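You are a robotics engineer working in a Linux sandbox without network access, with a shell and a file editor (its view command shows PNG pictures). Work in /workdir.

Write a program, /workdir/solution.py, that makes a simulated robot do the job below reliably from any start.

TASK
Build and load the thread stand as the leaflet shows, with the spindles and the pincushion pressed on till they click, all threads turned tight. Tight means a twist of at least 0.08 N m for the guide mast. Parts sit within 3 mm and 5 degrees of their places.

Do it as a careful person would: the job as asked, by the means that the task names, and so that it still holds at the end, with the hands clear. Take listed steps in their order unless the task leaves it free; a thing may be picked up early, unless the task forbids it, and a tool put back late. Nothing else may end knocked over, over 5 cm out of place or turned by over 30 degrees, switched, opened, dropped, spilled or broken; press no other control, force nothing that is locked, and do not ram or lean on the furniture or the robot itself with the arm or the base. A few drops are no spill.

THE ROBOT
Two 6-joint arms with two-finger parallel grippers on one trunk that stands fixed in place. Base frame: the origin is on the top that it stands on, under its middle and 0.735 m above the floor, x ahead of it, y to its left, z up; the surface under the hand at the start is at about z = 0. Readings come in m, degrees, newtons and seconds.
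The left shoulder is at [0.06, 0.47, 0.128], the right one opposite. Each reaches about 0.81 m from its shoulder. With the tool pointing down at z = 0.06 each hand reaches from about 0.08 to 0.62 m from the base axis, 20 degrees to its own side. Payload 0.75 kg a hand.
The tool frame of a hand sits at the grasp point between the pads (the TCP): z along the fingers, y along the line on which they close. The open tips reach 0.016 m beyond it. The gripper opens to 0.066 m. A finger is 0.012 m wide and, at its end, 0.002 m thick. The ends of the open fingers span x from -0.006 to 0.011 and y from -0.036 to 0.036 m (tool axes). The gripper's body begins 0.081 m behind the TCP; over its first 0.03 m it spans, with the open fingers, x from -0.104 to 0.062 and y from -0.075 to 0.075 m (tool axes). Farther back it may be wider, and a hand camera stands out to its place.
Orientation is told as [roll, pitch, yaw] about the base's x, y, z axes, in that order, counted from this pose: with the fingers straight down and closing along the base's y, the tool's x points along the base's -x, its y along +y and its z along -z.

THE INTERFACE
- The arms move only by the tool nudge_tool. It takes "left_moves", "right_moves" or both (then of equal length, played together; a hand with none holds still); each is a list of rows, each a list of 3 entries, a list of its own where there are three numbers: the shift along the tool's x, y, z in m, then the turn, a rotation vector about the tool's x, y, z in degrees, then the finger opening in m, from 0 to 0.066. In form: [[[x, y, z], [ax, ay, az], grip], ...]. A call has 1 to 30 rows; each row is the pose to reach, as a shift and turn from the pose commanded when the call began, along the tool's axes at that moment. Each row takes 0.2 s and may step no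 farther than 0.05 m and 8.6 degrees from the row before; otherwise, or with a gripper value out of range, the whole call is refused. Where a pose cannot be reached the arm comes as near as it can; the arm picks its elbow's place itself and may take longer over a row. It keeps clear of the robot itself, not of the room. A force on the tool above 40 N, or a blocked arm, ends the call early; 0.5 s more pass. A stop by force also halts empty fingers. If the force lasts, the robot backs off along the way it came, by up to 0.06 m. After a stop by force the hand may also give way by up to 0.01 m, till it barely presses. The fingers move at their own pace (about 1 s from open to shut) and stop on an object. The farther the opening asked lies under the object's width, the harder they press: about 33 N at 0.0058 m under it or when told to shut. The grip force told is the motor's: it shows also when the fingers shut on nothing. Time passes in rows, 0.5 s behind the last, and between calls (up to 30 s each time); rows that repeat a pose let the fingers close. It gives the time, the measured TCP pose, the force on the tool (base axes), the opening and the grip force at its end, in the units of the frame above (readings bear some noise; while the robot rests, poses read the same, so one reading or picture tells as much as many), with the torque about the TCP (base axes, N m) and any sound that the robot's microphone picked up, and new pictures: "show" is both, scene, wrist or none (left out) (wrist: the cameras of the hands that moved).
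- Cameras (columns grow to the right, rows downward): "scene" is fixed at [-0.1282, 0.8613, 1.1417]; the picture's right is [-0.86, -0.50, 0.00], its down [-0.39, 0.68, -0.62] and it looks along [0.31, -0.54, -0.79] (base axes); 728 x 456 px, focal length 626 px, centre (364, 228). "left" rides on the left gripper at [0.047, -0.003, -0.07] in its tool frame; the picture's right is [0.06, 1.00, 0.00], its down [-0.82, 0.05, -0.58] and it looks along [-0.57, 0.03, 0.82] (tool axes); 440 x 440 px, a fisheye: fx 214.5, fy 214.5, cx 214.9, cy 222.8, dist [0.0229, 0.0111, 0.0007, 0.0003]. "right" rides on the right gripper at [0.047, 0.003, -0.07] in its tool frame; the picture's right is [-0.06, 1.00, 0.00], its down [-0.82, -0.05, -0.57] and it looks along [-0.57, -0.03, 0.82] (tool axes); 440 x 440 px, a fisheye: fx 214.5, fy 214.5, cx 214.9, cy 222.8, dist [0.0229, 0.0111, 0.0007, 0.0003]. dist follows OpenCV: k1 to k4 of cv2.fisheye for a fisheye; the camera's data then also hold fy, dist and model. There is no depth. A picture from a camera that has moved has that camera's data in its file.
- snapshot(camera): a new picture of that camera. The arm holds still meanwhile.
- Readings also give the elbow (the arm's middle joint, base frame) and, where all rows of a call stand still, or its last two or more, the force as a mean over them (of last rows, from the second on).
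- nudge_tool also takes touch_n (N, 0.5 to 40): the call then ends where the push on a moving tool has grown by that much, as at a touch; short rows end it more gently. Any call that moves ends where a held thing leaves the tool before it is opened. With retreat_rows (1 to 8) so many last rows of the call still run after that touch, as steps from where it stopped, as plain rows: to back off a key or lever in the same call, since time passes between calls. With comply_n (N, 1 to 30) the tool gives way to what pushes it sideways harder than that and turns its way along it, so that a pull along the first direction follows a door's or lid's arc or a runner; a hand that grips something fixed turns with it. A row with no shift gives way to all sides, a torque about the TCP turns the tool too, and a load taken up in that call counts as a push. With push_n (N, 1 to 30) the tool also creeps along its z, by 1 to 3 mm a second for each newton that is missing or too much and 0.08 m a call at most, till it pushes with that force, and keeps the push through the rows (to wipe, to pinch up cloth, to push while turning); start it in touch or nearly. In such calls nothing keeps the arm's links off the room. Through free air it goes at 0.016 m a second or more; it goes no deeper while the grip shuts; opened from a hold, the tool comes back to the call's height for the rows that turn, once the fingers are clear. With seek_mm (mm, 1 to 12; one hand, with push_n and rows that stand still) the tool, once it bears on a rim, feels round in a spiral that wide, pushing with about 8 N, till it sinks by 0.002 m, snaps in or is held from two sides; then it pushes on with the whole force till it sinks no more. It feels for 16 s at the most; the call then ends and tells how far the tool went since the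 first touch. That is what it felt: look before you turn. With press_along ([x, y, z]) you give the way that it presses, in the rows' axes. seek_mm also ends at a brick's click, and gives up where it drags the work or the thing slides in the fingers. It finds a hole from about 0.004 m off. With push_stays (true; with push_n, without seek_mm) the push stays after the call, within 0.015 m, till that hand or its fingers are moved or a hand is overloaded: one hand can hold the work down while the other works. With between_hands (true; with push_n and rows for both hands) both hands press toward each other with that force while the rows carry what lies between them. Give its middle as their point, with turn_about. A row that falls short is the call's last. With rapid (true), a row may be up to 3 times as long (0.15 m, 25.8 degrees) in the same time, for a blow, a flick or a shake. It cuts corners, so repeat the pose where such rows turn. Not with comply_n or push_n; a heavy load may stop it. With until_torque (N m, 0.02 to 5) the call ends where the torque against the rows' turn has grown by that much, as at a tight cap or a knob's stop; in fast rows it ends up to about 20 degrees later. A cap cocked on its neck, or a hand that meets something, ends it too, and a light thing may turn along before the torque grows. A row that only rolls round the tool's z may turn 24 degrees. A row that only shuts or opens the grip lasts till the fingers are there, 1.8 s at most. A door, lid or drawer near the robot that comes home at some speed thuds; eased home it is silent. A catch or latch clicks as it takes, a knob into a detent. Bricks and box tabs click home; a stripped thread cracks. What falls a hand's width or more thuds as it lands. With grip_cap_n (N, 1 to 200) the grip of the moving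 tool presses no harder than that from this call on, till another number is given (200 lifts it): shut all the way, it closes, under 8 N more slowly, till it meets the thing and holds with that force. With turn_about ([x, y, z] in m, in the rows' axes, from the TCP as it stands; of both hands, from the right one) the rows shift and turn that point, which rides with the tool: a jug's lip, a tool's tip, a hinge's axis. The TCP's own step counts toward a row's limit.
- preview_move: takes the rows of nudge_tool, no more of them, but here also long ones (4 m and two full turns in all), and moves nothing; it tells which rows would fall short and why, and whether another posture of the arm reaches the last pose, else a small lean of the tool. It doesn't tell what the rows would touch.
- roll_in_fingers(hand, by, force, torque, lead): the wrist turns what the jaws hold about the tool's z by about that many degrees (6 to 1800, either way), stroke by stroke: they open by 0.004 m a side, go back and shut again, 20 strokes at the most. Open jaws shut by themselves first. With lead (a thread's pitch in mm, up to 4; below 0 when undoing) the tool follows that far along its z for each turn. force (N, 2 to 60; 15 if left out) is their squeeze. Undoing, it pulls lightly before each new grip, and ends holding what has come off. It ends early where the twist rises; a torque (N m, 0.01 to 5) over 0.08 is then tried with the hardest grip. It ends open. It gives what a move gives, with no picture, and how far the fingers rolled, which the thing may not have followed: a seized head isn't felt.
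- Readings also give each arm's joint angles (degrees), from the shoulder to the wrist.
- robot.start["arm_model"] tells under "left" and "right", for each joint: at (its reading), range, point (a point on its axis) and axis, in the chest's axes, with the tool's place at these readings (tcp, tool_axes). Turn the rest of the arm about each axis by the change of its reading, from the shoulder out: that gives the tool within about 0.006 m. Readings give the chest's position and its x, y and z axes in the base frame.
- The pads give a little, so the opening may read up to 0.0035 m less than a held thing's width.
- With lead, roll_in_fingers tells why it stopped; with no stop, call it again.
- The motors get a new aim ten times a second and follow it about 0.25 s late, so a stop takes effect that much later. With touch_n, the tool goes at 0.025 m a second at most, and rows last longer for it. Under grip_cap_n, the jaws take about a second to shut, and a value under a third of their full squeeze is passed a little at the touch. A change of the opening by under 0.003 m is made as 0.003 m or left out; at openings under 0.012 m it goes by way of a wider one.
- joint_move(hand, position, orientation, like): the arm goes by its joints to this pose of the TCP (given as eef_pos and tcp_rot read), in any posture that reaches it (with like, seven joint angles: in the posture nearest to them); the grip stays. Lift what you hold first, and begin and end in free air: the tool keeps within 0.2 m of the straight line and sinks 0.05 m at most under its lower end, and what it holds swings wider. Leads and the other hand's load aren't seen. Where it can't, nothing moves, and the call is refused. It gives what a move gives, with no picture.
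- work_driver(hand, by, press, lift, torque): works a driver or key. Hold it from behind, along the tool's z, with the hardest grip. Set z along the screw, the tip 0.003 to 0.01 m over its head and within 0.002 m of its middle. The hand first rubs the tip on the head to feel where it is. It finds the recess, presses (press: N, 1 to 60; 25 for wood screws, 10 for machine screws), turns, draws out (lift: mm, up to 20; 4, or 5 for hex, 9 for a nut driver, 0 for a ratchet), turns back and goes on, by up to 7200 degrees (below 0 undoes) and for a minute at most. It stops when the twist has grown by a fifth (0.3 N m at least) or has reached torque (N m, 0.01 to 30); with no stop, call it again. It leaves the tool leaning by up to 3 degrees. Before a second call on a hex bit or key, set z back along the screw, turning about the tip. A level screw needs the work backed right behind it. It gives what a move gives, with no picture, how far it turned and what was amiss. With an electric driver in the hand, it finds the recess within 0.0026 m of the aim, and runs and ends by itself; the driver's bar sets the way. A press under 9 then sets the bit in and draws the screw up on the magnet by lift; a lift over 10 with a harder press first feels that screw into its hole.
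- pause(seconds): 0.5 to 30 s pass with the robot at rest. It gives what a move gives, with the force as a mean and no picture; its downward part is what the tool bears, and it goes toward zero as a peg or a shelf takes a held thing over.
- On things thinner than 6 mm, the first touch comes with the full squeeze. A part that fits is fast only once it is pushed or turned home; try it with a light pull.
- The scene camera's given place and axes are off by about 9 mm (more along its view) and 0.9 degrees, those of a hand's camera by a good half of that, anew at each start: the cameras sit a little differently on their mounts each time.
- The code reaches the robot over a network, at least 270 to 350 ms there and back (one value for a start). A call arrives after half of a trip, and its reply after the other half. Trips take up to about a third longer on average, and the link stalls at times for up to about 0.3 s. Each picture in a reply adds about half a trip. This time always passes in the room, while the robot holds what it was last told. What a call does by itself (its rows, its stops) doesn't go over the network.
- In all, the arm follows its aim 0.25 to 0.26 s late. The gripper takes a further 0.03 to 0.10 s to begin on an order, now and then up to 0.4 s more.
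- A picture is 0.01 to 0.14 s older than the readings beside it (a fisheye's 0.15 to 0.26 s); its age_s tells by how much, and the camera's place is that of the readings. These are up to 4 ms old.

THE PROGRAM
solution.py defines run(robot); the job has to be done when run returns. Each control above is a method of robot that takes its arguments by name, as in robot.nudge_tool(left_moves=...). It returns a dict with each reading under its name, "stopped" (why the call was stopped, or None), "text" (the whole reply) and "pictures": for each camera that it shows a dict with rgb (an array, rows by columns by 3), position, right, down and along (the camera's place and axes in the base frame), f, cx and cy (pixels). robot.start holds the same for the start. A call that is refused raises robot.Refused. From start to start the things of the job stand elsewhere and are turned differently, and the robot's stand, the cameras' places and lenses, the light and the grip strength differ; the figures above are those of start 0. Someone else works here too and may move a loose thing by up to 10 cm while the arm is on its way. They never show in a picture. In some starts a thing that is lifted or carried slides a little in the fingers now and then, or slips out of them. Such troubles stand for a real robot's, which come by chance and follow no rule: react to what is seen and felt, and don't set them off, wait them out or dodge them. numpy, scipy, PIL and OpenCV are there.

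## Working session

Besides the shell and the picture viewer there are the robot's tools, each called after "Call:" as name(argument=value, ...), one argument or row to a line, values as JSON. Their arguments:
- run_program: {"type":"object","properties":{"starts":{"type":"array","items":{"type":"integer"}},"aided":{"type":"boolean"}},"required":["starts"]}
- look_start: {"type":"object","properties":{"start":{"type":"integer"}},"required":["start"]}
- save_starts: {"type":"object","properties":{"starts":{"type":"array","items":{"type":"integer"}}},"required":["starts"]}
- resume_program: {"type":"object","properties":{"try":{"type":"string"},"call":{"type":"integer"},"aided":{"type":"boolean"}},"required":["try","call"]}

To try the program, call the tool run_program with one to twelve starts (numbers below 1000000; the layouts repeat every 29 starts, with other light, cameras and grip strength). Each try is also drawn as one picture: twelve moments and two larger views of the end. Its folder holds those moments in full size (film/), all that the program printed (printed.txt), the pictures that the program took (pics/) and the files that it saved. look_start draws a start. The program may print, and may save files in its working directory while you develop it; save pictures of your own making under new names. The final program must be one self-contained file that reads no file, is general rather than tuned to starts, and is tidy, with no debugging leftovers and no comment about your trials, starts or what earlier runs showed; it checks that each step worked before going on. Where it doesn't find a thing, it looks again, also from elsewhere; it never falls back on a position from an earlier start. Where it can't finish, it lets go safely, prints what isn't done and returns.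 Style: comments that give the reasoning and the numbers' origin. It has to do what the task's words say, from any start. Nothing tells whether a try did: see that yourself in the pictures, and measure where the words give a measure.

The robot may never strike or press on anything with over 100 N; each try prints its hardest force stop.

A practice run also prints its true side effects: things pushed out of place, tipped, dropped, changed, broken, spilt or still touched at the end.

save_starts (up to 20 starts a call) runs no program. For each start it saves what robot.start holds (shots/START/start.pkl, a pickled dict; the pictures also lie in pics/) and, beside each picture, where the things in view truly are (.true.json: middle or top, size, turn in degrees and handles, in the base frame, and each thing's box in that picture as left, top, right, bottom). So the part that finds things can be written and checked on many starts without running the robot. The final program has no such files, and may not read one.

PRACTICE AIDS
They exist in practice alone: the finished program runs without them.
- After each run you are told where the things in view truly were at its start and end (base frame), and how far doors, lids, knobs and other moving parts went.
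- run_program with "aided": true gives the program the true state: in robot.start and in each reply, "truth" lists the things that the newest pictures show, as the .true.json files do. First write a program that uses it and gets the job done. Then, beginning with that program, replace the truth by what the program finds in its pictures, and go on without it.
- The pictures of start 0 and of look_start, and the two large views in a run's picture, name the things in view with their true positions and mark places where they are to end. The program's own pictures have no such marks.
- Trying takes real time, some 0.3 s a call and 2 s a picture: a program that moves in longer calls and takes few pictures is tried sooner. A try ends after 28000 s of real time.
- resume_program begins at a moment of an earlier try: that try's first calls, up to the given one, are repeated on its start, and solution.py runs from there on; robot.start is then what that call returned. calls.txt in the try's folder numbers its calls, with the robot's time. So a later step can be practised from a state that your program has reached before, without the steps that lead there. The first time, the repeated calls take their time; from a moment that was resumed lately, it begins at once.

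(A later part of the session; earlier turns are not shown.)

```bash
cd /workdir && cat src/p8_handling.py
```

```text
# ----------------------------------------------------------------------------
# Looking round, taking parts and putting them down.
# ----------------------------------------------------------------------------
# For the left hand, and mirrored for the right: x, y, z in m, yaw and lean in degrees. The
# first looks lie over all that can stand on the table; the resting hand is out of the other's way.
FIRST_LOOK = (0.27, 0.20, 0.22, 0, 25)
SURVEY = [(0.30, 0.10, 0.22, -40, 0), (0.22, 0.10, 0.21, -70, -10), (0.37, 0.12, 0.21, -15, 10),
          (0.38, 0.30, 0.22, 10, 5), (0.43, 0.43, 0.22, 20, 10), (0.28, 0.36, 0.23, -50, -15)]
REST = (0.34, 0.36, 0.26, 0, 0)
# Where to look, one after the other, for a part that the first looks don't show.
SEARCH_POINTS = [np.array([x, y, 0.02]) for x in (0.2, 0.39, 0.58) for y in (-0.45, -0.25, -0.05, 0.15, 0.33, 0.5)]
# The coloured parts come first, as they can then be left out when the pale ones are sought.
PARTS = {RACK: 1, BAR: 1, CONES[0]: 1, CONES[2]: 1, CUSHION: 1, CONES[1]: 1, BOBBINS[0]: 1, BOBBINS[2]: 1,
         BOBBINS[1]: 1, HOLDER: 3, MAST: 2, SPINDLE: 3}


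def posture(hand, x, y, z, yaw, lean):
    return pose((x, SIDE[hand] * y, z), tool_axes(SIDE[hand] * yaw * DEG, lean * DEG))


def play_in_hand(kind):
    """How far a part may sit otherwise in the hand than meant, as a twist about the pads. They fix
    where it is between them, but it can shift along them and swing about the line on which they close."""
    return np.r_[0.0012, 0.0003, 0.0015, 0.4 * DEG, 0.8 * DEG, (0.01 if kind.round else 0.4) * DEG]


def slid(in_hand, twist):
    return pose(PAD) @ from_twist(twist) @ pose(-PAD) @ in_hand


def track(load, view, camera, bumped):
    """Correct the pose of a part in the hand, and tell whether it is recognised. It is taken to have
    moved only if that explains clearly more of its edges. From one camera a slide and a swing can look
    alike; but its weight makes it slide down, and a bump makes it swing."""
    outline, back = any_shade(load.kind.outline), inverse(camera)

    def fit_near(start, doubt, handicap):
        factor = np.linalg.cholesky(doubt)
        fit = fit_outlines([(view, outline)], lambda z: [back @ slid(start, factor @ z)], 6)
        return (fit.found[0] / (fit.seen[0] + 3) - handicap, slid(start, factor @ fit.z),
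                factor @ np.linalg.inv(fit.weight) @ factor.T)

    play = np.diag(play_in_hand(load.kind)) ** 2
    options = [fit_near(load.in_hand, load.doubt + 0.1**2 * play + np.diag([0, 0, 0, 0, bumped * 0.3 * DEG, 0]) ** 2, 0)]
    if options[0][0] < 0.85:
        down = unit(-view.tool[2, :3] * [1, 0, 1])
        aside, sunk = MM * np.mgrid[-4:4.1, -8:22.1].reshape(2, -1)
        shifts, leads = aside[:, None] * np.cross(EY, down) + sunk[:, None] * down, []
        for angle in DEG * np.r_[-40:-10:3, -10:10, 10:41:3]:
            swung = slid(load.in_hand, np.r_[0, 0, 0, angle * EY])
            poses = np.tile(swung, (len(shifts), 1, 1))
            poses[:, :3, 3] += shifts
            oddness = (0.02 * np.log1p(abs(angle) / DEG) * (0.7 if bumped else 2) + 15 * abs(aside)
                       + 0.02 * np.log1p(abs(sunk) / MM) * np.where(bumped | (sunk < 0), 2.5, 0.7))
            merits = rough_merits(view, back @ poses, outline(apply(inverse(swung), camera[:3, 3]))) - 0.7 * oddness
            leads.append((merits.max(), poses[merits.argmax()], oddness[merits.argmax()]))
        options += [fit_near(start, load.doubt + 0.4**2 * play + np.diag([0, 0, 0, 0, DEG, 0]) ** 2, 0.04 + oddness)
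                    for _, start, oddness in sorted(leads, key=lambda lead: -lead[0])[:3]]
    merit, where, doubt = max(options, key=lambda option: option[0])
    if DEBUG: DEBUG("note", "in hand", load.kind.name, (to_twist(pose(-PAD) @ where @ inverse(load.in_hand) @ pose(PAD)) * [1e3, 1e3, 1e3, 57, 57, 57]).round(1), "%.2f %.2f" % (options[0][0], merit))
    if merit > 0.42:
        load.in_hand, load.doubt = where, doubt
    return merit > 0.42


class Handler(Rig):
    def __init__(self, robot):
        super().__init__(robot)
        self.scene = Scene(self.calibration)
        self.racked = list(RACK_SLOTS)
        self.lost_at = None  # where the part that went missing last was

    # Moving.

    def other(self, arm):
        return self.arms["left" if arm.hand == "right" else "right"]

    def check(self, arm, stopped=None):
        """Raise if the last move was stopped, or if the load is no longer between the fingers."""
        if arm.load is not None and arm.width < 0.4 * arm.load.kind.width:
            name, arm.load, self.lost_at = arm.load.kind.name, None, arm.tool[:3, 3]
            raise Trouble(f"the {name} slipped out of the {arm.hand} hand")
        if stopped:
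            raise Trouble(f"the {arm.hand} hand was stopped: {stopped}")

    def travel(self, arm, goal):
        things, arm.jitter = self.scene.things + [Thing(HAND, self.other(arm).tool)], np.eye(4)
        self.check(arm, arm.follow(route(self.scene, arm, goal, things) + [goal]))

    def move(self, arm, goal, step):
        self.check(arm, arm.line(goal, step))

    def lift(self, arm, rise):
        self.move(arm, shifted(arm.tool, rise * UP), 0.008)

    def creep_down(self, arm, goal, point, depth, within=0.001, spin=False):
        """Creep till a point of the tool is right over where it is at the goal, and then down through
        there to this depth, or till it meets something. Gives the depth that it got to."""
        behind, forces, centred = 0.0, [], False  # behind: by how much it has failed to sink as told
        for count in range(50):
            miss, turned = arm.miss(goal, point), spin * yaw_of(goal @ inverse(arm.tool))
            off = norm(miss[:2]) + 0.11 * abs(turned)
            centred = centred or behind > 0.001 or miss[2] > -0.0022 and off < within * (1 + count / 20)
            # The vertical force reads steadily to about 1 N as long as the hand keeps sinking.
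            if centred and miss[2] > depth or behind > 0.0028 or behind > 0.001 and arm.force[2] > np.median(forces) + 2.5:
                break
            sink = 0.0008 if centred else np.clip(-miss[2] - 0.0016, -0.0008, 0.0013)
            gain = 0.7 * (not centred or miss[2] < -0.0008)
            forces.append(arm.force[2])
            self.check(arm, arm.creep(point, np.r_[gain * np.clip(miss[:2], -0.002, 0.002), -sink], gain * turned))
            behind = max(0.0, behind + sink - (arm.miss(goal, point)[2] - miss[2])) * (miss[2] > -0.004)
            if DEBUG: DEBUG("learn", "creep", arm.miss(goal, point) / MM, "behind %.1f" % (behind / MM), centred, arm.force)
        return arm.miss(goal, point)[2]

    def settle(self, arm, goal, point=PAD, depth=-0.0005, within=0.001):
        """Come down to a pose, the last 5 mm by creeping."""
        self.move(arm, arm.poised(goal, point, 0.005), 0.005)
        return self.creep_down(arm, goal, point, depth, within)

    def rest(self, arm):
        goal = posture(arm.hand, *REST)
        if norm(arm.miss(goal)) > 0.04:
            self.travel(arm, goal)

    def use(self, hand):
        self.rest(self.other(self.arms[hand]))
        return self.arms[hand]

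    # Looking.

    def loads(self):
        return [Thing(arm.load.kind, arm.tool @ arm.load.in_hand) for arm in self.arms.values() if arm.load]

    def learn(self, view, share=0.5):
        """Let a view improve the calibration by the mat and the plate, or else by one of them.
        Tells whether it shows the plate where it is taken to be."""
        self.calibration.locate(view)
        clear = masked(view, self.loads() + [thing for thing in self.scene.things if thing.kind not in (PLATE, POST, FOOT)])
        shown = (self.calibration.learn(clear, ["mat", "plate"], share) or self.calibration.learn(clear, ["plate"], 0.8)
                 or self.calibration.learn(clear, ["mat"], share))
        view.jitter = clear.jitter
        self.calibration.locate(view)
        self.scene.update()
        return "plate" in shown

    def see(self, arm):
        view = self.look(arm.hand)
        view.shows_plate, arm.jitter = self.learn(view), view.jitter
        return view

    def see_point(self, point, earlier=()):
        """A view of a point by the empty hand that is best placed for it, or None."""
        options = [(*viewpoint(self.scene, hand, point, earlier), hand) for hand, arm in self.arms.items() if not arm.load]
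        cost, tool, hand = min(options, key=lambda option: option[0] + 2 * norm(self.arms[option[2]].tool[:3, 3] - point))
        if not np.isfinite(cost):
            return None
        arm = self.use(hand)
        arm.grip = OPEN
        self.travel(arm, tool)
        return self.see(arm)

    def survey(self):
        """Calibrate both arms, and find the mat, the base and the easel."""
        views = []
        self.move(self.arms["right"], posture("right", *REST), 0.04)
        for hand, arm in self.arms.items():
            for yaw in (0, -25, 25):  # the fingers have to stand out against what lies behind them
                self.move(arm, posture(hand, *FIRST_LOOK) @ pose(rotation=about_z(yaw * DEG)), 0.04)
                fingers = []
                for opening in (0.025, 0.045, OPEN):
                    arm.set_grip(opening)
                    fingers.append(self.look(hand))
                if self.calibration.learn_mount(fingers):
                    break
            views.append(fingers[-1])
            for numbers in SURVEY:
                self.move(arm, posture(hand, *numbers), 0.04)
                views.append(self.look(hand))
            self.move(arm, posture(hand, *REST), 0.04)
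        self.orient(views)
        return views

    def orient(self, views):
        """The mat alone gives a rough calibration, good enough to find the base. As one of its edges
        can be mistaken, the filter then starts again with both, till the views agree."""
        calibration, fresh = self.calibration, copy.deepcopy(self.calibration)
        guess = best_rectangle(from_above(views, MAT_TOP, darkness)[0], MAT_HALF, 0.05, DEG * np.arange(-99, -80, 3))
        calibration.doubt("mat", 0.02, 0.03, guess)
        for view in views:
            calibration.learn(view, ["mat"], 0.7)
        # The mat is grey, so it tells each camera's colour cast.
        grid = apply(self.scene.mat, np.mgrid[-1:1:20j, -1:1:20j, 0:1].reshape(3, -1).T * np.r_[MAT_HALF, 0])
        for view in views:
            calibration.locate(view)
        for hand, white in self.white.items():
            greys = np.vstack([view.colours(view.pixels(grid))[view.shows(view.pixels(grid))] for view in views if view.hand == hand])
            white[:] = np.median(greys / (greys.mean(1, keepdims=True) + 1e-3), 0)
        guesses = calibration.state[calibration.FLAT["mat"]], plate_place(views)
        self.scene.things.append(self.scene.plate)
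        for attempt in range(4):
            calibration.state, calibration.covariance = fresh.state.copy(), fresh.covariance.copy()
            for name, guess in zip(("mat", "plate"), guesses):
                calibration.doubt(name, 0.012, 0.04, guess)
            for view in views:
                view.jitter = np.eye(4)
            shown = [view.hand for view in views[attempt:] + views[:attempt] if self.learn(view, 0.7)]
            self.note("orient", attempt, shown.count("left"), shown.count("right"))
            if min(shown.count(hand) for hand in SIDE) >= 3:
                break
        else:
            raise Trouble("the views don't agree on where the mat and the base are")
        for view in views:
            calibration.locate(view)
        self.scene.things.append(Thing(EASEL, easel_pose(views, self.scene.mat)))

    def missing(self, kind):
        return PARTS[kind] - len(self.scene.all(kind)) - sum(bool(arm.load and arm.load.kind is kind) for arm in self.arms.values())

    def take_stock(self, views):
        """Enter the missing parts that the views show; gives places where others may be."""
        hints = []
        for kind in PARTS:
            for merit, where in self.scene.find(kind, views, self.missing(kind)) if self.missing(kind) > 0 else ():
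                thing = Thing(kind, where)
                self.note("found", kind.name, thing.middle / MM, "tilt %.0f merit %.2f" % (thing.tilt / DEG, merit))
                if merit < SURE:
                    hints += [thing.middle] * bool(merit > 0.6 * SURE)
                    continue
                self.scene.things.append(thing)
                for post_kind, x in self.racked if kind is RACK else ():
                    self.scene.things.append(Thing(post_kind, None))
                    self.scene.things[-1].carrier, self.scene.things[-1].seat = thing, pose((x, 0, RACK_FLOOR))
                self.scene.update()
        return hints

    def search(self, views=(), near=None):
        """Look round till all parts are known: first near where one was lost, then at what
        might be one, then all over the table, where the least has been seen first."""
        views, points, tried = list(views), list(SEARCH_POINTS), []
        hints = self.take_stock(views) if views else [] if near is None else [np.r_[near[:2], 0.02]]
        while any(self.missing(kind) > 0 for kind in PARTS) and points:
            hints = [hint for hint in hints if sum(norm(hint - other) < 0.03 for other in tried) < 1]
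            if near is None:
                points.sort(key=lambda point: -min([norm((view.camera[:3, 3] - point)[:2]) for view in views], default=0) - point[0] - self.search_bias(point))
            else:
                points.sort(key=lambda point: norm(point - near))
            tried.append(hints[0] if hints and len(tried) < 2 * (len(SEARCH_POINTS) - len(points)) + 3 else points.pop(0))
            view = self.see_point(tried[-1], views)
            if view is not None:
                views.append(view)
                hints = self.take_stock(views)

    def search_bias(self, point):
        """The parts of a kind lie together: the pale ones to the left, the coloured to the right."""
        return 0.5 * any(self.missing(kind) > 0 and (point[1] > 0.1) == (kind in (HOLDER, BAR, RACK)) for kind in PARTS)

    def sight(self, arm, thing):
        """Look at a loose part from where the hand is and correct its pose; raise if it is gone."""
        view, anchor = self.see(arm), thing.carrier or thing
        clear = masked(view, self.loads() + [post for post in self.scene.things if post.carrier is anchor])
        views = [clear] if anchor.kind is RACK else views_of(thing.middle, [clear], self.scene.without(thing))
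        merit, where = self.scene.identify(anchor.kind, views, anchor.middle[:2], 0.004, yaw_of(anchor.pose), anchor.pose)
        self.note("sight", anchor.kind.name, (apply(where, anchor.kind.middle) - anchor.middle) / MM, "tilt %.0f merit %.2f" % (angle_between(where[:3, 2], UP) / DEG, merit))
        if DEBUG and views: DEBUG("picture", views[0], where, anchor.kind)
        if merit < SURE:
            self.scene.forget(anchor)
            self.lost_at = anchor.middle
            raise Trouble(f"the {anchor.kind.name} is no longer where it was")
        anchor.pose = where
        self.scene.update()
        return view

    def sight_load(self, arm, view, bumped=False):
        """Correct the pose of the part in a hand; tells whether the view shows it."""
        load, view = arm.load, masked(view, [])
        near = apply(load.in_hand, load.kind.points)
        view.cover(apply(view.tool, near[near[:, 2] < PAD[2]]), free=1)  # the fingers lie behind that end
        shown = track(load, view, self.calibration.camera_in_tool(arm.hand), bumped)
        if DEBUG: DEBUG("picture", view, view.tool @ load.in_hand, load.kind)
        return shown

    def inspect(self, arm):
        """Measure how a rod sits in the hand. It is a mirror, so its foot shows only against the white table."""
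        for tool in itertools.islice(backdrops(self.scene, arm), 3):
            self.travel(arm, tool)
            if self.sight_load(arm, self.see(arm), bumped=True):
                return
        raise Trouble(f"the {arm.load.kind.name} can't be made out in the {arm.hand} hand")

    def shifted_in_hand(self, arm, view):
        """Whether the top of a rod, which is near the camera and always shows well, has moved in the picture."""
        trial, view = copy.copy(arm.load), masked(view, [])
        points = apply(trial.in_hand, trial.kind.points)
        view.cover(apply(view.tool, points[points[:, 2] > 0]))
        view.cover(apply(view.tool, points[points[:, 2] < -0.01]), free=1)
        if not track(trial, view, self.calibration.camera_in_tool(arm.hand), True):
            return True
        tops = [view.pixels(apply(view.tool @ load.in_hand, 2 * load.kind.middle)) for load in (trial, arm.load)]
        self.note("top moved %.1f px" % norm(tops[0] - tops[1]))
        return norm(tops[0] - tops[1]) > 1.5

    # Taking and putting down.

    def pick(self, move):
        arm, thing, kind = self.use(move.hand), move.thing, move.thing.kind
        tool = pick_station(self.scene, arm.hand, thing, move.hold)[1]
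        arm.grip, rise, planned = pick_opening(thing), pick_rise(thing), tool
        self.travel(arm, shifted(tool, rise * UP))
        for last in (False, True):
            self.sight(arm, thing)
            tool = turned_like(kind, thing.pose, move.hold, tool)
            if norm(tool[:3, 3] - planned[:3, 3]) > 0.012 or norm(to_twist(inverse(tool) @ planned)[3:]) > 12 * DEG:
                self.move(arm, shifted(planned, rise * UP), 0.012)
                raise Trouble(f"the {kind.name} lies otherwise than it seemed")
            self.settle(arm, tool) if last else self.move(arm, shifted(tool, 0.02 * UP), 0.009)
        self.note("pick", kind.name, arm.hand, arm.miss(tool, PAD) / MM, "lean %.0f" % (angle_between(tool[:3, 2], -UP) / DEG))
        if norm(arm.miss(tool, PAD)) < 0.005:
            arm.set_grip(0)
        if not -0.0035 < arm.width - kind.width < 0.004:
            width = arm.width
            self.let_go(arm, pick_opening(thing), rise)
            raise Trouble(f"the fingers met {width / MM:.0f} mm instead of the {kind.name}")
        # The pads have drawn the part to their middle and its axis into their plane.
        in_hand = inverse(arm.tool) @ thing.pose
        grip = apply(in_hand, apply(move.hold, PAD) * UP)
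        rotation = turn_onto(in_hand[:3, 2], in_hand[:3, 2] * [1, 0, 1]) @ in_hand[:3, :3]
        if not kind.round:
            rotation = turn_onto(rotation[:, 1], np.sign(rotation[1, 1]) * EY) @ rotation
        thing.in_hand = pose(grip * [1, 0, 1], rotation) @ pose(-apply(move.hold, PAD) * UP)
        thing.doubt = np.diag(play_in_hand(kind)) ** 2
        if thing.carrier is not None and thing.carrier.kind is RACK:
            self.racked.remove((kind, thing.seat[0, 3]))
        thing.carrier, arm.load = None, thing
        self.scene.forget(thing)
        self.lift(arm, rise)
        if kind not in RODS:
            self.sight_load(arm, self.see(arm))
        return arm

    def let_go(self, arm, opening, rise):
        """Open the fingers where they are and draw the hand up."""
        arm.bear(0)
        arm.set_grip(opening)
        thing, arm.load = arm.load, None
        if thing is not None:
            thing.pose = arm.tool @ thing.in_hand
            self.scene.things.append(thing)
        self.lift(arm, rise)

    def station(self, arm, goal):
        """The cost and the tool's pose for setting the load down at a goal."""
        raised = goal._replace(where=shifted(goal.where, 0.002 * UP))  # a slide in the fingers may have used up the tips' room
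        return place_station(self.scene, arm.hand, arm.load, inverse(arm.load.in_hand), raised)

    def carry(self, arm, goal):
        """Bring the load over its goal; gives the tool's pose at the goal."""
        cost, tool = self.station(arm, goal)
        if not np.isfinite(cost):
            raise Trouble(f"the {arm.load.kind.name} is held so that it can't be put in its place")
        self.travel(arm, shifted(tool, goal.rise * UP))
        return tool

    def put_down(self, arm, goal):
        thing = arm.load
        tool = self.carry(arm, goal)
        for last in (False, True):
            self.sight_load(arm, self.see(arm))
            where = self.scene.rested(thing.kind, apply(goal.where, thing.kind.middle)[:2], goal.where[:3, :3])
            tool = turned_like(thing.kind, where, inverse(thing.in_hand), tool)
            self.settle(arm, tool, PAD, 0.006, 0.003) if last else self.move(arm, shifted(tool, 0.02 * UP), 0.009)
        self.note("put down", thing.kind.name, arm.miss(tool) / MM)
        self.let_go(arm, pick_opening(thing), goal.rise)
        thing.pose = self.scene.rested(thing.kind, thing.middle[:2], goal.where[:3, :3])
        self.sight(arm, thing)

    def stow(self, arm):
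        """Put down what a hand holds, in the steadiest way that its hold allows."""
        thing = arm.load
        thing.pose = arm.tool @ thing.in_hand
        for tilt in sorted([0.0, *thing.kind.rests], reverse=thing.kind in RODS):
            goals, costs = free_spots(self.scene, thing, tilt, {arm.hand}, ())
            costs = [cost + self.station(arm, goal)[0] for cost, goal in zip(costs, goals)]
            if np.isfinite(costs).any():
                return self.put_down(arm, goals[np.argmin(costs)])
        raise Trouble(f"the {arm.hand} hand finds no place to put down the {thing.kind.name}")

    def set_aside(self, thing, hand, keep_out=()):
        """Put a part upright, or nearer to that, where this hand can take it well."""
        # One that is upside down is first let go a little short of lying on its side.
        move = NO_MOVE
        for tilt in [0.0] * (thing.tilt < 135 * DEG) + [rest + 17 * DEG for rest in thing.kind.rests[:1] if thing.tilt > 50 * DEG]:
            for hands in ({hand}, set(SIDE)) if move is NO_MOVE else ():
                if move.cost > 5:
                    spots = free_spots(self.scene, thing, tilt, hands, keep_out)
                    move = min(move, best_move(self.scene, thing, *spots), key=lambda move: move.cost)
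        if move is NO_MOVE:
            raise Trouble(f"no hand can move the {thing.kind.name}")
        self.note("aside", thing.kind.name, move.hand, thing.middle / MM, move.goal.where[:3, 3] / MM, "%.1f" % move.cost)
        self.put_down(self.pick(move), move.goal)

    def note(self, *words):
        self.robot.note(*words)
```

```bash
cd /workdir && cat src/p5_parts.py src/p2b_shapes.py; cat t74.py
```

```text
# ----------------------------------------------------------------------------
# The parts: their looks, their bulk and where to grip them. Sizes are in mm,
# measured in rectified pictures; a part's origin is the middle of its foot.
# ----------------------------------------------------------------------------
class Solid:
    """An upright cylinder (one half-width) or a box (two) between two heights, in mm."""

    def __init__(self, half, bottom, top, x=0, y=0):
        self.centre = MM * np.array([x, y, (bottom + top) / 2])
        self.half = MM * np.r_[half, (top - bottom) / 2]

    def distance(self, points):
        local = points - self.centre
        if len(self.half) == 2:
            local = np.stack([np.hypot(local[..., 0], local[..., 1]), local[..., 2]], -1)
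        beyond = abs(local) - self.half
        return np.sqrt((np.maximum(beyond, 0) ** 2).sum(-1)) + np.minimum(beyond.max(-1), 0)

    def points(self, spacing):
        """Points on the surface, at most this far apart."""
        ticks = [np.linspace(-h, h, int(np.ceil(2 * h / spacing)) + 1) for h in self.half]
        if len(self.half) == 2:
            count = max(8, int(2 * np.pi * self.half[0] / spacing))
            return np.vstack([ring_edge(self.centre + z * UP, self.half[0], DARKER, count)[:, :3]
                              for z in ticks[1]])
        grid = np.array(list(itertools.product(*ticks)))
        return self.centre + grid[(abs(grid) > self.half - 1e-9).any(1)]


# tone: (red - green) + i (blue - yellow) over the brightness, and how far its hue varies.
# look: the weights of red, green and blue whose sum rises from this colour to grey.
Colour = namedtuple("Colour", "tone spread look")
BLUE = Colour(-0.12 + 0.88j, 16 * DEG, (0.6, 0.3, -0.9, 0))
BEIGE = Colour(0.07 - 0.22j, 25 * DEG, (-0.9, 0, 0.9, 0))
PINK = Colour(0.9 - 0.03j, 14 * DEG, (-0.45, 0.8, -0.2, 0))
RED = Colour(1.12 - 0.5j, 11 * DEG, (-0.8, 0.2, 0.6, 0))
WOOD = Colour(0.22 - 0.40j, 25 * DEG, (-0.8, 0, 0.8, 0))
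THREADS = {"blue": BLUE, "beige": BEIGE, "pink": PINK}  # the leaflet's order, toward the peg


class Kind:
    """grip: the height at which the pads hold it; width: what the opening then reads;
    rests: the tilts in degrees, other than upright, at which it can lie; round: whether
    it is the same from all sides."""

    def __init__(self, name, outline, solids, colours=(), grip=0, width=0, rests=()):
        self.name, self.outline, self.solids, self.colours = name, outline, solids, colours
        self.grip, self.width, self.rests = MM * grip, MM * width, DEG * np.array(rests)
        self.points = np.vstack([solid.points(0.008) for solid in solids])
        self.middle = self.points[:, 2].max() / 2 * UP
        self.radius = np.hypot(*self.points[:, :2].T).max()
        self.round = all(len(solid.half) == 2 for solid in solids)
        # For colours to be looked up, a round part needs points on its end faces too.
        inner = [self.points * [part, part, 1] for part in ((1, 0.65) if self.round else (1,))]
        self.skin = np.vstack([points[abs(self.distance(points)) < MM] for points in inner])

    def distance(self, points):
        return np.min([solid.distance(points) for solid in self.solids], 0)


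def block(half, height, holes=()):
    """The outline of a wooden block with holes (x, radius) along its middle."""
    rings = [ring_edge(MM * np.array([x, 0, height]), MM * radius, DARKER, int(3 * radius)) for x, radius in holes]
    return lambda eye: np.vstack([slab_edges(eye, MM * np.array(half), 0, MM * height,
                                             WOOD.look, WOOD.look, 0.005), *rings])


MAST = Kind("mast",
            Round([(6.9, 0), (6.9, 134.6), (5.5, 136), (3.9, 136), (3.9, 147.8), (2.4, 149.3)], ANY_SHADE,
                  [(5.5, 136, ANY_SHADE), (2.4, 149.3, ANY_SHADE)], spacing=1.3).outline,
            [Solid(7, 0, 136), Solid(3.9, 136, 149)], (), 82, 12.5, [90])
SPINDLE = Kind("spindle",
               Round([(3.8, 0), (3.8, 89), (2.8, 90)], ANY_SHADE, [(2.8, 90, ANY_SHADE)], spacing=0.8).outline,
               [Solid(3.8, 0, 90)], (), 38, 6.6, [90])
RODS = (MAST, SPINDLE)
HOLDER = Kind("cone holder",
              Round([(18, 3.7), (18, 4), (11.4, 4), (8.6, 30)], BRIGHTER, [(4.25, 30, DARKER)]).outline,
              [Solid(18, 0, 4), Solid(11.5, 4, 16), Solid(10, 16, 30)], (), 18, 19.5, [107, 180])
CUSHION = Kind("pincushion",
               Round([(15.1, 0), (15.1, 10), (14, 10)]
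                     + [(16.5 * np.cos(angle), 16.5 + 12 * np.sin(angle)) for angle in np.linspace(-0.3, 1.4, 7)],
                     RED.look, [(4, 0, DARKER), (15.1, 0, WOOD.look)]).outline,
               [Solid(15.1, 0, 11), Solid(16.5, 11, 23), Solid(11, 23, 28)], (WOOD, RED), 17, 32, [83, 180])
CONES = [Kind(name + " cone",
              Round([(21.3, 6), (17.5, 65.5)], colour.look,
                    [(6.4, 73, DARKER), (10.2, 73, BRIGHTER), (24.9, 4, BRIGHTER)]).outline,
              [Solid(25, 0, 5), Solid(21.3, 5, 35), Solid(19.5, 35, 66), Solid(10, 66, 73)],
              (colour,), 48, 38, [97]) for name, colour in THREADS.items()]
BOBBINS = [Kind(name + " bobbin", Round([(12.6, 0), (12.6, 11)], colour.look, [(2.9, 11, DARKER)]).outline,
                [Solid(12.6, 0, 11)], (colour,), 8, 24.1, [90]) for name, colour in THREADS.items()]
BAR = Kind("guide bar", block((122, 10), 9, [(-110, 4.6), (-68, 2.3), (0, 2.3), (68, 2.3), (110, 4.6)]), [Solid((122, 10), 0, 9)], (WOOD,), 6.5, 19)
RACK = Kind("rack", block((114, 30), 24), [Solid((114, 30), 0, 24)], (WOOD,))
RACK_SLOTS = [(MAST, -0.09), (SPINDLE, -0.045), (SPINDLE, 0.0), (SPINDLE, 0.045), (MAST, 0.09)]
RACK_FLOOR = 0.004  # the height at which the masts and spindles stand in the rack
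PLATE = Kind("base", plate_outline,
             [Solid(PLATE_HALF / MM, 0, 14), Solid(4, 14, 23, *PEG[:2] / MM),
              *[Solid(3, 14, 23, *stud[:2] / MM) for stud in STUDS],
              *[Solid(2.5, 14, 30, *pin[:2] / MM) for pin in PINS]])
# The leaflet's easel, from the middle of its foot up its slope, and the robot's own post and feet.
EASEL = Kind("easel", None, [Solid((215, 15), -10, 305, 0, 15)])
POST = Kind("post", None, [Solid(65, 0, 600)])
FOOT = Kind("arm's foot", None, [Solid(112, 0, 50)])
# The hand in the tool's frame, from the task's figures and pictures of one hand by the other:
# the fingers' rail, the motor, the fisheye, the second camera, the wrist and, roughly, the fingers.
HAND = Kind("hand", None, [Solid((22, 76), -108, -72), Solid((32, 30), -200, -108, -3), Solid((20, 11), -93, -70, 42),
                           Solid((35, 23), -135, -82, -70), Solid((45, 45), -230, -135), Solid((25, 45), -72, 16)])


class Thing:
    def __init__(self, kind, where):
        self.kind, self.pose = kind, where
        self.carrier = self.seat = None  # the plate or the rack, and its pose on that
        self.in_hand = self.doubt = None  # while it is held: its pose in the tool's frame, and the covariance

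    @property
    def middle(self):
        return apply(self.pose, self.kind.middle)

    @property
    def points(self):
        return apply(self.pose, self.kind.points)

    @property
    def tilt(self):
        return angle_between(self.pose[:3, 2], UP)

    def distance(self, points):
        return self.kind.distance(apply(inverse(self.pose), points))
class Round:
    """A turned shape: (radius, height) corners in mm from the foot up, and how its
    silhouette looks. rings are further circles in it: (radius, height, look)."""

    def __init__(self, profile, look, rings=(), spacing=2.5):
        corners = MM * np.array([(0, profile[0][1]), *profile, (0, profile[-1][1])], float)
        self.radii, self.heights = corners.T
        self.look, self.spacing = look, spacing * MM
        rise = unit(np.diff(corners, axis=0))
        self.normals = np.c_[rise[:, 1], -rise[:, 0]]  # of each face: outward and upward parts
        # Each convex corner is a circle, of which a stretch can be part of the silhouette.
        circles = [(self._circle(*corners[i + 1], look), self.normals[i], self.normals[i + 1])
                   for i in range(len(rise) - 1)
                   if rise[i, 0] * rise[i + 1, 1] - rise[i, 1] * rise[i + 1, 0] > 1e-3]
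        self.circles = np.vstack([points for points, _, _ in circles])
        self.faces = [np.vstack([c[0][:, 6:9] * c[k][0] + UP * c[k][1] for c in circles]) for k in (1, 2)]
        self.rings = np.vstack([np.zeros((0, 13))] + [self._circle(MM * r, MM * z, ring_look)
                                                      for r, z, ring_look in rings])

    def _circle(self, radius, height, look):
        return ring_edge(height * UP, radius, look, max(12, int(2 * np.pi * radius / self.spacing)))

    def radius_at(self, height):
        return np.interp(height, self.heights + 1e-9 * np.arange(len(self.heights)), self.radii, 0, 0)

    def _hidden(self, points, eye, beyond):
        """Whether the shape lies before these points, or with beyond, anywhere on their rays."""
        steps = 3 * self.radii.max() * np.linspace(-1 if beyond else 0.02, 1, 41) ** 3
        probes = points[:, None] + steps[:, None] * unit(eye - points)[:, None]
        return (np.hypot(probes[..., 0], probes[..., 1]) < self.radius_at(probes[..., 2]) - 0.3 * MM).any(1)

    def outline(self, eye):
        rim = self.circles.copy()
        facing = [((eye - rim[:, :3]) * normals).sum(1) for normals in self.faces]
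        rim[:, 6:9] = unit(self.faces[0] * abs(facing[1])[:, None] + self.faces[1] * abs(facing[0])[:, None])
        edges = [rim[facing[0] * facing[1] < 0]]
        bearing, distance = np.arctan2(eye[1], eye[0]), np.hypot(eye[0], eye[1]) + 1e-9
        for i, (outward, upward) in enumerate(self.normals):
            radii, heights = self.radii[i:i + 2], self.heights[i:i + 2]
            count = int(round(np.hypot(np.ptp(radii), np.ptp(heights)) / self.spacing))
            if outward < 0.05 or not count:
                continue
            cosine = (radii[0] - upward / outward * (eye[2] - heights[0])) / distance
            for side in (1, -1) if abs(cosine) < 1 else ():
                radial = about_z(bearing + side * np.arccos(cosine))[:, 0]
                ends = radii[:, None] * radial + heights[:, None] * UP
                edges.append(line_edge(*ends, outward * radial + upward * UP, self.look, min(count, 14)))
        edges = np.vstack(edges)
        edges = edges[~self._hidden(edges[:, :3], eye, True)]
        return np.vstack([edges, self.rings[~self._hidden(self.rings[:, :3], eye, False)]])


"""replay a run with the source it was made with; dump the in-hand looks"""
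from dev import *
import dev
run=sys.argv[1]; R=Replay(run); b=Builder(R); out=[]
def strip(v):
    w=copy.copy(v); w.rgb=cv2.imencode('.png',v.rgb)[1]; w.free=cv2.imencode('.png',v.free)[1]; return w
tr=dev.track
def track2(load,view,camera,bumped):
    out.append(('track',R.n,load.kind.name,load.in_hand.copy(),load.doubt.copy(),strip(view),camera,bumped)); return tr(load,view,camera,bumped)
dev.track=track2
def note(*a):
    if a[0] in('pick','peck','down'): 
        arm=[x for x in b.arms.values() if x.load]
        out.append((a[0],R.n,*a[1:],arm[0].load.in_hand.copy() if arm else None,arm[0].width if arm else None))
b.note=note
try: b.search(b.survey()); b.build()
except (End,Trouble,AssertionError) as e: print(run,'end',R.n,repr(e))
pickle.dump(out,open(f'v/rec_{run}.pkl','wb'))
```

```bash
cd /workdir && cat src/p6_finding.py
```

```text
# ----------------------------------------------------------------------------
# Finding things. Where the pictures, laid out on a level plane, agree on a
# part's colour, its outline is tried in each way in which it can lie.
# ----------------------------------------------------------------------------
CELL = 0.0025
TABLE = np.stack(np.meshgrid(np.arange(0.05, 0.8, CELL), np.arange(-0.6, 0.65, CELL), indexing="ij"), -1)


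def from_above(views, height, feature):
    """The mean of feature(view), a picture, over the views, as laid out on a level plane.
    A view counts the more, the nearer it is. Gives also the sum of the weights."""
    points = np.dstack([TABLE, np.full(TABLE.shape[:2], height)])
    total, weights = 0, 1e-3
    for view in views:
        pixels = view.pixels(points).astype(np.float32)
        weight = view.shows(pixels) * (0.3 / np.linalg.norm(points - view.camera[:3, 3], axis=-1)) ** 2
        total = total + weight * cv2.remap(np.float32(feature(view)), pixels, None, cv2.INTER_LINEAR)
        weights = weights + weight
    return total / weights, weights


def best_rectangle(image, half, rim, yaws):
    """x, y and yaw of the rectangle in which the image stands out most from a rim round it."""
    size = int((norm(half) + 2 * rim) / CELL)
    grid = CELL * np.mgrid[-size:size + 1, -size:size + 1].transpose(1, 2, 0)
    found = []
    for yaw in yaws:
        beyond = (abs(grid @ about_z(yaw)[:2, :2]) - half).max(-1)
        inner, outer = (-rim < beyond) & (beyond < 0), (0 < beyond) & (beyond < rim)
        score = cv2.filter2D(image, -1, inner / inner.sum() - outer / outer.sum(),
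                             borderType=cv2.BORDER_REPLICATE)
        found.append((score.max(), *TABLE.reshape(-1, 2)[score.argmax()], yaw))
    return np.array(max(found)[1:])


def logarithm(view):
    return np.log(cv2.GaussianBlur(np.float32(view.rgb), (0, 0), 0.7) + 6)


def darkness(view):
    level = logarithm(view).mean(2)
    return np.clip(np.percentile(level[view.free > 0], 90) - level, 0, 0.6)


def plate_tint(view):
    tint = logarithm(view) @ [-1, 0.5, 0.5]
    return np.clip(tint - np.median(tint[view.free > 0]), -0.05, 0.25)


def likeness(rgb, colour):
    """From 0 to 1 for each white-balanced pixel: how much it is of this colour."""
    red, green, blue = np.moveaxis(rgb, -1, 0)
    tone = (red - green + 1j * (blue - (red + green) / 2)) / ((red + green + blue) / 3 + 8) / colour.tone
    return np.clip(abs(tone) / 0.3 - 1, 0, 1) * np.exp(-0.5 * (np.angle(tone) / colour.spread) ** 2)


def spots(view, size, operation):
    """How much darker (black hat) or brighter (top hat) than round about the things are that
    are narrower than size px in every direction; edges and stripes don't count."""
    level, line = logarithm(view).min(2), np.eye(size, dtype=np.uint8)
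    lines = np.ones((1, size), np.uint8), np.ones((size, 1), np.uint8), line, line[::-1].copy()
    return np.min([cv2.morphologyEx(level, operation, line) for line in lines], 0)


def evidence(kind, view):
    if kind.colours:
        rgb = cv2.GaussianBlur(np.float32(view.rgb / view.white), (0, 0), 0.8)
        return np.max([likeness(rgb, colour) for colour in kind.colours], 0)
    # A white holder is bright on the mat; on the white table, only its dark bore gives it away.
    amid_white = cv2.erode(darkness(view), np.ones((13, 13))) < 0.3
    bore = cv2.dilate(spots(view, 13, cv2.MORPH_BLACKHAT) * amid_white, np.ones((5, 5)))
    return 3 * (np.clip(bore - 0.1, 0, 0.3) + np.clip(spots(view, 35, cv2.MORPH_TOPHAT) - 0.3, 0, 0.1))


def masked(view, things):
    """A copy of the view without what these things cover."""
    view = copy.copy(view)
    view.free = view.free.copy()
    for thing in things:
        view.cover(thing.points)
    return view


def views_of(point, views, things, count=4):
    """The nearest views that show a point, without what stands before it."""
    found = []
    for view in sorted(views, key=lambda view: norm(view.camera[:3, 3] - point)):
        eye = view.camera[:3, 3]
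        if len(found) < count and view.shows(view.pixels(point)):
            ray = np.linspace(point, eye, 40)[1:]
            found.append(masked(view, [thing for thing in things if thing.kind not in (PLATE, EASEL)
                                       and 0 < thing.distance(ray).argmin() and thing.distance(ray).min() < 0.15]))
    return found


def colour_match(kind, views, where):
    """How well the side of a part that faces the cameras shows its colours, from 0 to 1.
    Of two colours, the second begins 10.5 mm above the foot, as on the pincushion."""
    matches = []
    for view in views:
        toward = unit(apply(inverse(where), view.camera[:3, 3]) - kind.middle)
        probes = kind.skin[:, None] + np.linspace(0.003, 2 * kind.radius, 8)[:, None] * toward
        points = kind.skin[kind.distance(probes).min(1) > 0.001]
        pixels = view.pixels(apply(where, points - 0.15 * (points - kind.middle)))
        rgb = view.colours(pixels) / view.white
        matches.append(np.where(points[:, 2] < 0.0105, likeness(rgb, kind.colours[0]),
                                likeness(rgb, kind.colours[-1]))[view.shows(pixels)])
    return np.concatenate(matches).sum() / (sum(map(len, matches)) + 1)


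def fit_pose(kind, views, where, shift, rise, tilt, spin=0.0):
    """The part's pose near a guess that is so uncertain, and its merit from 0 to 1: the
    share of its edges that is found, lessened if its colour is missing."""
    if not views:
        return where, 0.0
    spread, middle = np.r_[shift, shift, rise, tilt, tilt, spin], apply(where, kind.middle)
    cameras = [inverse(view.camera) for view in views]

    def part_at(z):
        step = spread * z[:6]
        return pose(middle + step[:3], where[:3, :3] @ turn(step[3:])) @ pose(-kind.middle)

    def place(z):
        # Each picture may be off by about a pixel against the others.
        part, slips = part_at(z), 0.2 * DEG * z[6:].reshape(-1, 2)
        return [pose(rotation=turn([*slip, 0])) @ camera @ part for slip, camera in zip(slips, cameras)]

    fit = fit_outlines([(view, kind.outline) for view in views], place, 6 + 2 * len(views))
    # A few edge points, or a pose far from the guess, prove little.
    merit = fit.found.sum() / (fit.seen.sum() + 12) - 0.01 * max(0, fit.z[:6] @ fit.z[:6] - 8)
    if kind.colours:
        match = colour_match(kind, views, part_at(fit.z))
        if DEBUG: DEBUG(kind.name, 'tilt %.0f edges %.2f colour %.2f' % (angle_between(part_at(fit.z)[:3, 2], UP) / DEG, merit, match))
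        merit *= min(1.0, 0.3 + match)
    return part_at(fit.z), merit


def plate_place(views):
    """x, y and yaw of the plate, from its tint; the wooden peg tells its ends apart."""
    x, y, yaw = best_rectangle(from_above(views, MAT_TOP + PLATE_TOP, plate_tint)[0],
                               PLATE_HALF, 0.02, DEG * np.arange(0, 180, 4))
    warmth = from_above(views, MAT_TOP + PLATE_TOP + 0.005, lambda view: evidence(CUSHION, view))[0]
    pegs = [apply(flat_pose(x, y, yaw + half_turn), PEG)[:2] for half_turn in (0, np.pi)]
    yaw += np.pi * np.argmax([warmth[np.linalg.norm(TABLE - peg, axis=-1) < 0.016].max(initial=0) for peg in pegs])
    return x, y, wrap(yaw)


def easel_pose(views, mat):
    """The easel stands 0.03 m behind the mat and leans back by 30 degrees. The dark panel
    of its leaflet lies 0.05 m up the slope and 0.1 m to the right of the middle."""
    slope = mat @ pose((0, MAT_HALF[1] + 0.029, -MAT_TOP), turn(-30 * DEG * EX))
    along = np.arange(-0.15, 0.35, 0.004)
    points = apply(slope, np.stack(np.broadcast_arrays(along[:, None], 0, np.linspace(0.03, 0.07, 5)), -1))
    total, count = 0, 0.3
    for view in views:
        pixels = view.pixels(points).astype(np.float32)
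        total = total + view.shows(pixels) * cv2.remap(darkness(view), pixels, None, cv2.INTER_LINEAR)
        count = count + view.shows(pixels)
    panel = along[gaussian_filter1d((total / count).mean(1), 10).argmax()]
    return slope @ pose((panel - 0.1, 0, 0))


SURE = 0.45  # a merit that wrong places stay well under
DEBUG = None


class Scene:
    """What is known to be on the table, apart from what the hands hold."""

    def __init__(self, calibration):
        self.calibration = calibration
        self.plate = Thing(PLATE, None)
        self.things = [Thing(POST, np.eye(4))] + [Thing(FOOT, pose(shoulder * [1, 1, 0])) for shoulder in SHOULDER.values()]

    @property
    def mat(self):
        return self.calibration.frame("mat")

    def all(self, kind):
        return [thing for thing in self.things if thing.kind is kind]

    def loose(self, kind):
        return [thing for thing in self.all(kind) if thing.carrier is not self.plate]

    def without(self, *left_out):
        return [thing for thing in self.things if thing not in left_out]

    def forget(self, thing):
        self.things = [other for other in self.things if thing not in (other, other.carrier)]

    def update(self):
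        """Move the plate to where the filter has it, and all things along with their carriers."""
        self.plate.pose = self.calibration.frame("plate")
        for thing in self.things:
            if thing.carrier is not None:
                thing.pose = thing.carrier.pose @ thing.seat

    def ground(self, points):
        """The height of the mat, or of the bare table, under points."""
        return MAT_TOP * (abs(apply(inverse(self.mat), points)[..., :2]) < MAT_HALF).all(-1)

    def on_table(self, points):
        """How far points are from the table's nearest edge."""
        return (TABLE_HALF - abs(apply(inverse(self.mat), points)[..., :2])).min(-1)

    def off_walls(self, points):
        """How far points are from the walls, which stand along the table's right and far edges."""
        return (TABLE_HALF - apply(inverse(self.mat), points)[..., :2]).min(-1)

    def levels(self, kind):
        """What a part can lie on: each a frame in its top face and its half sizes."""
        blocks = [(thing.pose, thing.kind.solids[0].half) for thing in self.all(PLATE) + self.all(RACK) if kind is not RACK]
        return [(self.mat, MAT_HALF)] + [(shifted(where, 2 * half[2] * UP), half[:2]) for where, half in blocks]

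    def rested(self, kind, xy, rotation):
        """The pose of a part so turned, with its middle over xy, let down till it touches."""
        where = pose((*xy, 0), rotation) @ pose(-kind.middle)
        points = apply(where, kind.points)
        floor = np.max([top[2, 3] * (abs(apply(inverse(top), points)[:, :2]) < half).all(1)
                        for top, half in self.levels(kind)], 0)
        return shifted(where, (floor - points[:, 2]).max() * UP)

    def lying(self, kind, xy, yaw=0.0):
        """The ways in which a part can lie at a place, the likeliest first: each a pose, how
        uncertain its tilt is, and a handicap for the freedom that this gives the fit."""
        flat = self.rested(kind, xy, about_z(yaw))
        yield flat, 0.5 * DEG, 0.0
        for (top, half), axis in itertools.product(self.levels(kind), (0, 1)):
            local = apply(inverse(top) @ flat, kind.points)
            sign = np.sign(local[:, axis].mean())
            beyond = sign * local[:, axis] - half[axis]
            if beyond.min() < 0.005 and beyond.mean() > -0.006 and abs(local[:, 1 - axis]).min() < half[1 - axis]:
                # With its middle past an edge, it tips over that edge till its far side lands.
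                for reach in beyond.max() + np.array([-0.003, 0.003]):
                    slope = np.arcsin(min(0.7, MAT_TOP / max(reach, MM)))
                    tipped = turn(slope * sign * np.cross(UP, top[:3, axis])) @ about_z(yaw)
                    yield self.rested(kind, xy, tipped), 0.2 * slope + DEG, 0.03
        for tilt in kind.rests:
            for heading in np.arange(0, 2 * np.pi, np.pi / 6) if tilt < 3 else [0]:
                yield self.rested(kind, xy, about_z(heading) @ about_y(tilt)), (9 if tilt < 3 else 2) * DEG, 0.06

    def identify(self, kind, views, xy, shift, yaw=0.0, last=None):
        """The best of the ways in which a part can lie near xy, or lay when last seen: (merit, pose)."""
        best, spin = (-1.0, None), 0 if kind.round else 2 * DEG
        guesses = list(self.lying(kind, xy, yaw))
        if last is not None and angle_between(last[:3, 2], UP) > 2 * DEG:
            guesses.insert(0, (self.rested(kind, xy, last[:3, :3]), 2 * DEG, 0.01))
        for guess, tilt, handicap in guesses:
            if best[0] < 0.85 - 2 * handicap:
                where, merit = fit_pose(kind, views, guess, shift, 0.0007 + 0.02 * tilt, tilt, spin)
                if not handicap:  # it stands flat, which tells its height and tilt better than a picture
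                    where = self.rested(kind, apply(where, kind.middle)[:2], about_z(yaw_of(where)))
                best = max(best, (merit - handicap, where), key=lambda entry: entry[0])
        return best

    def find(self, kind, views, count=1):
        """The best few places, as (merit, pose), for parts of a kind that are not known yet."""
        height = 0.034 if kind is HOLDER else MAT_TOP + kind.middle[2]
        known = [thing for thing in self.things if thing.kind not in (PLATE, POST, FOOT)]
        votes, weights = from_above([masked(view, known) for view in views], height,
                                    lambda view: evidence(kind, view))
        votes *= weights / (weights + 0.3)
        if not kind.round:
            *xy, yaw = best_rectangle(votes, kind.solids[0].half[:2], 0.02, DEG * np.arange(0, 180, 3))
            return [self.identify(kind, views_of(np.r_[xy, height], views, known), xy, 0.005, yaw)]
        inner, outer = (cv2.GaussianBlur(votes, (0, 0), part * kind.radius / CELL) for part in (0.28, 1.0))
        points = np.dstack([TABLE, np.full(votes.shape, 0.04)])
        votes = (inner - outer) * (self.on_table(points) > 0.025)
        for thing in self.things:
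            votes[thing.distance(points) < 0.2 * kind.radius] = 0
        found = []
        while len(found) < count + 3 and sum(merit > SURE for merit, _ in found) < count and votes.max() > 0.1:
            xy = TABLE.reshape(-1, 2)[votes.argmax()]
            merit, where = self.identify(kind, views_of(np.r_[xy, height], views, known, 3), xy, 0.3 * kind.radius)
            if DEBUG: DEBUG('==', kind.name, xy / MM, votes.max(), merit)
            votes[np.linalg.norm(TABLE - xy, axis=-1) < 1.7 * kind.radius] = 0
            if all(norm(apply(where, kind.middle) - apply(other, kind.middle)) > 0.02 for _, other in found):
                found.append((merit, where))
        return sorted(found, key=lambda entry: -entry[0])[:count]
```

```bash
cd /workdir && cat src/p4_motion.py; cat v/a.txt v/b.txt; ls v/rec_*
```

```text
# ----------------------------------------------------------------------------
# Moving the arms. All poses here are true poses; the calibration turns them
# into joint readings, and a model of the soft servos turns those into commands.
# ----------------------------------------------------------------------------
OPEN = 0.066
PAD = np.array([0.003, 0.0, 0.011])  # where the pads hold: in their middle, 5 mm from their ends
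TIPS = np.array([0.003, 0.0, 0.016])
# Friction leaves a soft joint up to PLAY short of its aim in the way that it last moved.
PLAY = DEG * np.array([0.09, 0.68, 0.22, 0.04, 0.06, 0.02])
# The servos' stiffness in N m per radian, from how far the joints give when the tool pushes.
STIFFNESS = np.array([43, 265, 227, 10, 37, 10])
MAX_ROWS = 30
# A row may step 0.05 m and 8.6 degrees; taking up the play needs the rest.
ROW_SHIFT, ROW_TURN = 0.028, 4.8 * DEG


class Arm:
    def __init__(self, rig, hand):
        self.rig, self.hand = rig, hand
        self.slack = np.zeros(6)  # how much of the play each command has taken up
        self.aim = self.sent = None  # the joints last aimed at, and the pose sent for them
        self.jitter = np.eye(4)  # by how much the latest picture put the tool off the calibration's model
        self.grip = OPEN
        self.load = None

    @property
    def joints(self):
        return joints_for(self.hand, tool_reading(self.rig.reply, self.hand))

    @property
    def tool(self):
        return self.rig.calibration.tool(self.hand, self.joints) @ self.jitter

    def joints_at(self, tool):
        return self.rig.calibration.joints(self.hand, tool @ inverse(self.jitter))

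    @property
    def width(self):
        return self.rig.reply[self.hand + "_width"]

    @property
    def force(self):
        return np.array(self.rig.reply[self.hand + "_ft_force"])

    def command(self, joints, slack):
        """The pose to ask for, for the joints to come to rest so. The arm's weight pulls the
        shoulder down by about 2.2 degrees for each m of reach, and the elbow by 0.4."""
        reach = norm((apply(forward(self.hand, joints), -0.1 * UP) - SHOULDER[self.hand])[:2])
        return forward(self.hand, joints - DEG * np.array([0, 2.2 * reach, 0.4, 0, 0, 0]) + slack)

    def anchor(self):
        """Take it that nothing pushes on the arm: what is left of the last aim is then an
        error of the model, and the next rows make up for it."""
        self.aim = self.joints
        self.sent = self.command(self.aim, self.slack)

    def _row(self, origin):
        self.sent = self.command(self.aim, self.slack)
        twist = to_twist(inverse(origin) @ self.sent)
        return [list(twist[:3]), list(twist[3:] / DEG), self.grip]

    def rows(self, path):
        """A row for each pose, with the friction's play taken up."""
        self.anchor()
        origin, rows = self.sent, []
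        for tool in path:
            aim = self.joints_at(tool)
            change, self.aim = wrap(aim - self.aim), aim
            # The play is taken up faster than the joint moves, but not at once.
            self.slack = np.clip(self.slack + 6 * change, -PLAY, PLAY)
            rows.append(self._row(origin))
        return rows

    def bear(self, force, point=PAD):
        """Aim the joints so that a point of the tool pushes straight down with this force. A plain
        move down would also push it outward, as the soft joints give way unevenly."""
        if self.sent is None:
            self.anchor()
        joints, origin, rows = self.joints, self.sent, []
        heights = [apply(forward(self.hand, joints + 1e-4 * e), point)[2] for e in [*np.eye(6), np.zeros(6)]]
        give = -force * (heights[:6] - heights[6]) / 1e-4 / STIFFNESS
        first, last = np.r_[self.aim, self.slack], np.r_[joints + give, np.clip(give, -PLAY, PLAY)]
        for both in np.linspace(first, last, 3 + int(abs(last - first).max() / DEG))[1:]:
            self.aim, self.slack = both[:6], both[6:]
            rows.append(self._row(origin))
        return self.nudge(rows[:MAX_ROWS])

    def nudge(self, rows, **options):
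        reply = self.rig.call("nudge_tool", **{self.hand + "_moves": rows}, **options)
        if reply["stopped"]:
            self.sent = None
        return reply

    def follow(self, path, **options):
        return self.rig.follow({self.hand: path}, **options)

    def line(self, goal, step=0.02, **options):
        """Move straight to a pose, step m a row, and ease in over the last rows."""
        path = between(self.tool, goal, min(step, ROW_SHIFT), ROW_TURN)
        before = path[-2] if len(path) > 1 else self.tool
        return self.follow(path[:-1] + between(before, goal, step / 2.5, ROW_TURN / 2.5), **options)

    def fine_turns(self, tool, point, shift, spin=0.0):
        """The turns of the last four joints that shift a point of the tool and spin it about the
        vertical. The first two have too much play for fine moves; the price is a slight tilt."""
        joints = self.joints_at(tool)
        here, *near = (forward(self.hand, joints + 1e-4 * e) for e in [np.zeros(6), *np.eye(6)[2:]])
        effects = [np.r_[apply(there, point) - apply(here, point), yaw_of(there @ inverse(here))] for there in near]
        return np.r_[0, 0, 1e-4 * np.linalg.solve(np.transpose(effects), np.r_[shift, spin])]

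    def poised(self, tool, point, height):
        """The pose from which creeping down by this height ends in the given one."""
        joints = self.joints_at(tool) + self.fine_turns(tool, point, height * UP)
        return self.rig.calibration.tool(self.hand, joints) @ self.jitter

    def creep(self, point, shift, spin=0.0):
        """A step of a millimetre or so. Any longer move ends about a millimetre off, at random."""
        if self.sent is None:
            self.anchor()
        turns = self.fine_turns(self.tool, point, shift, spin)
        self.aim, self.slack = self.aim + turns, np.clip(self.slack + 4 * turns, -PLAY, PLAY) * [0, 0, 1, 1, 1, 1]
        return self.nudge([self._row(self.sent)])["stopped"]

    def miss(self, goal, point=(0, 0, 0)):
        """From where a point of the tool is to where it would be at the goal."""
        return apply(goal, point) - apply(self.tool, point)

    def hold_still(self, rows=1, **options):
        return self.nudge([[[0, 0, 0], [0, 0, 0], self.grip]] * rows, **options)

    def roll(self, angle, sink=0.0, step=23 * DEG, **options):
        """Turn the last joint alone, clockwise as the camera looks, and sink along its axis."""
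        count = int(np.ceil(abs(angle) / step)) or 1
        self.sent = None
        return self.nudge([[[0, 0, sink * part], [0, 0, angle / DEG * part], self.grip]
                           for part in np.arange(1, count + 1) / count], **options)

    def roll_to(self, end):
        """The roll that brings the last joint to this angle from its middle."""
        return end + SIDE[self.hand] * self.joints[5]

    def set_grip(self, opening, **options):
        self.grip = float(np.clip(opening, 0, OPEN))
        return self.hold_still(**options)


class Rig:
    """The robot, its calibration and its latest readings."""

    def __init__(self, robot):
        self.robot, self.reply = robot, dict(robot.start)
        self.calibration = Calibration(robot.start)
        self.arms = {hand: Arm(self, hand) for hand in SIDE}
        self.white = {hand: np.ones(3) for hand in SIDE}  # what grey looks like to each camera

    def call(self, name, **arguments):
        try:
            reply = getattr(self.robot, name)(**arguments)
        except self.robot.Refused as refusal:
            raise Trouble(f"the robot refused a move: {refusal}") from refusal
        self.reply.update(reply)
        return reply

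    def follow(self, paths, **options):
        """Move one hand or both along poses; gives the reason if the robot stopped on the way."""
        for first in range(0, min(map(len, paths.values())), MAX_ROWS):
            moves = {hand + "_moves": self.arms[hand].rows(path[first:first + MAX_ROWS])
                     for hand, path in paths.items()}
            stopped = self.call("nudge_tool", **moves, **options)["stopped"]
            if stopped:
                for hand in paths:
                    self.arms[hand].sent = None
                return stopped
        return None

    def look(self, hand):
        picture = self.robot.snapshot(camera=hand)["pictures"][hand]
        view = View(hand, picture, self.arms[hand].width, self.calibration.mount[hand])
        view.white = self.white[hand]
        self.calibration.locate(view)
        return view

ls: cannot access 'v/rec_*': No such file or directory
```

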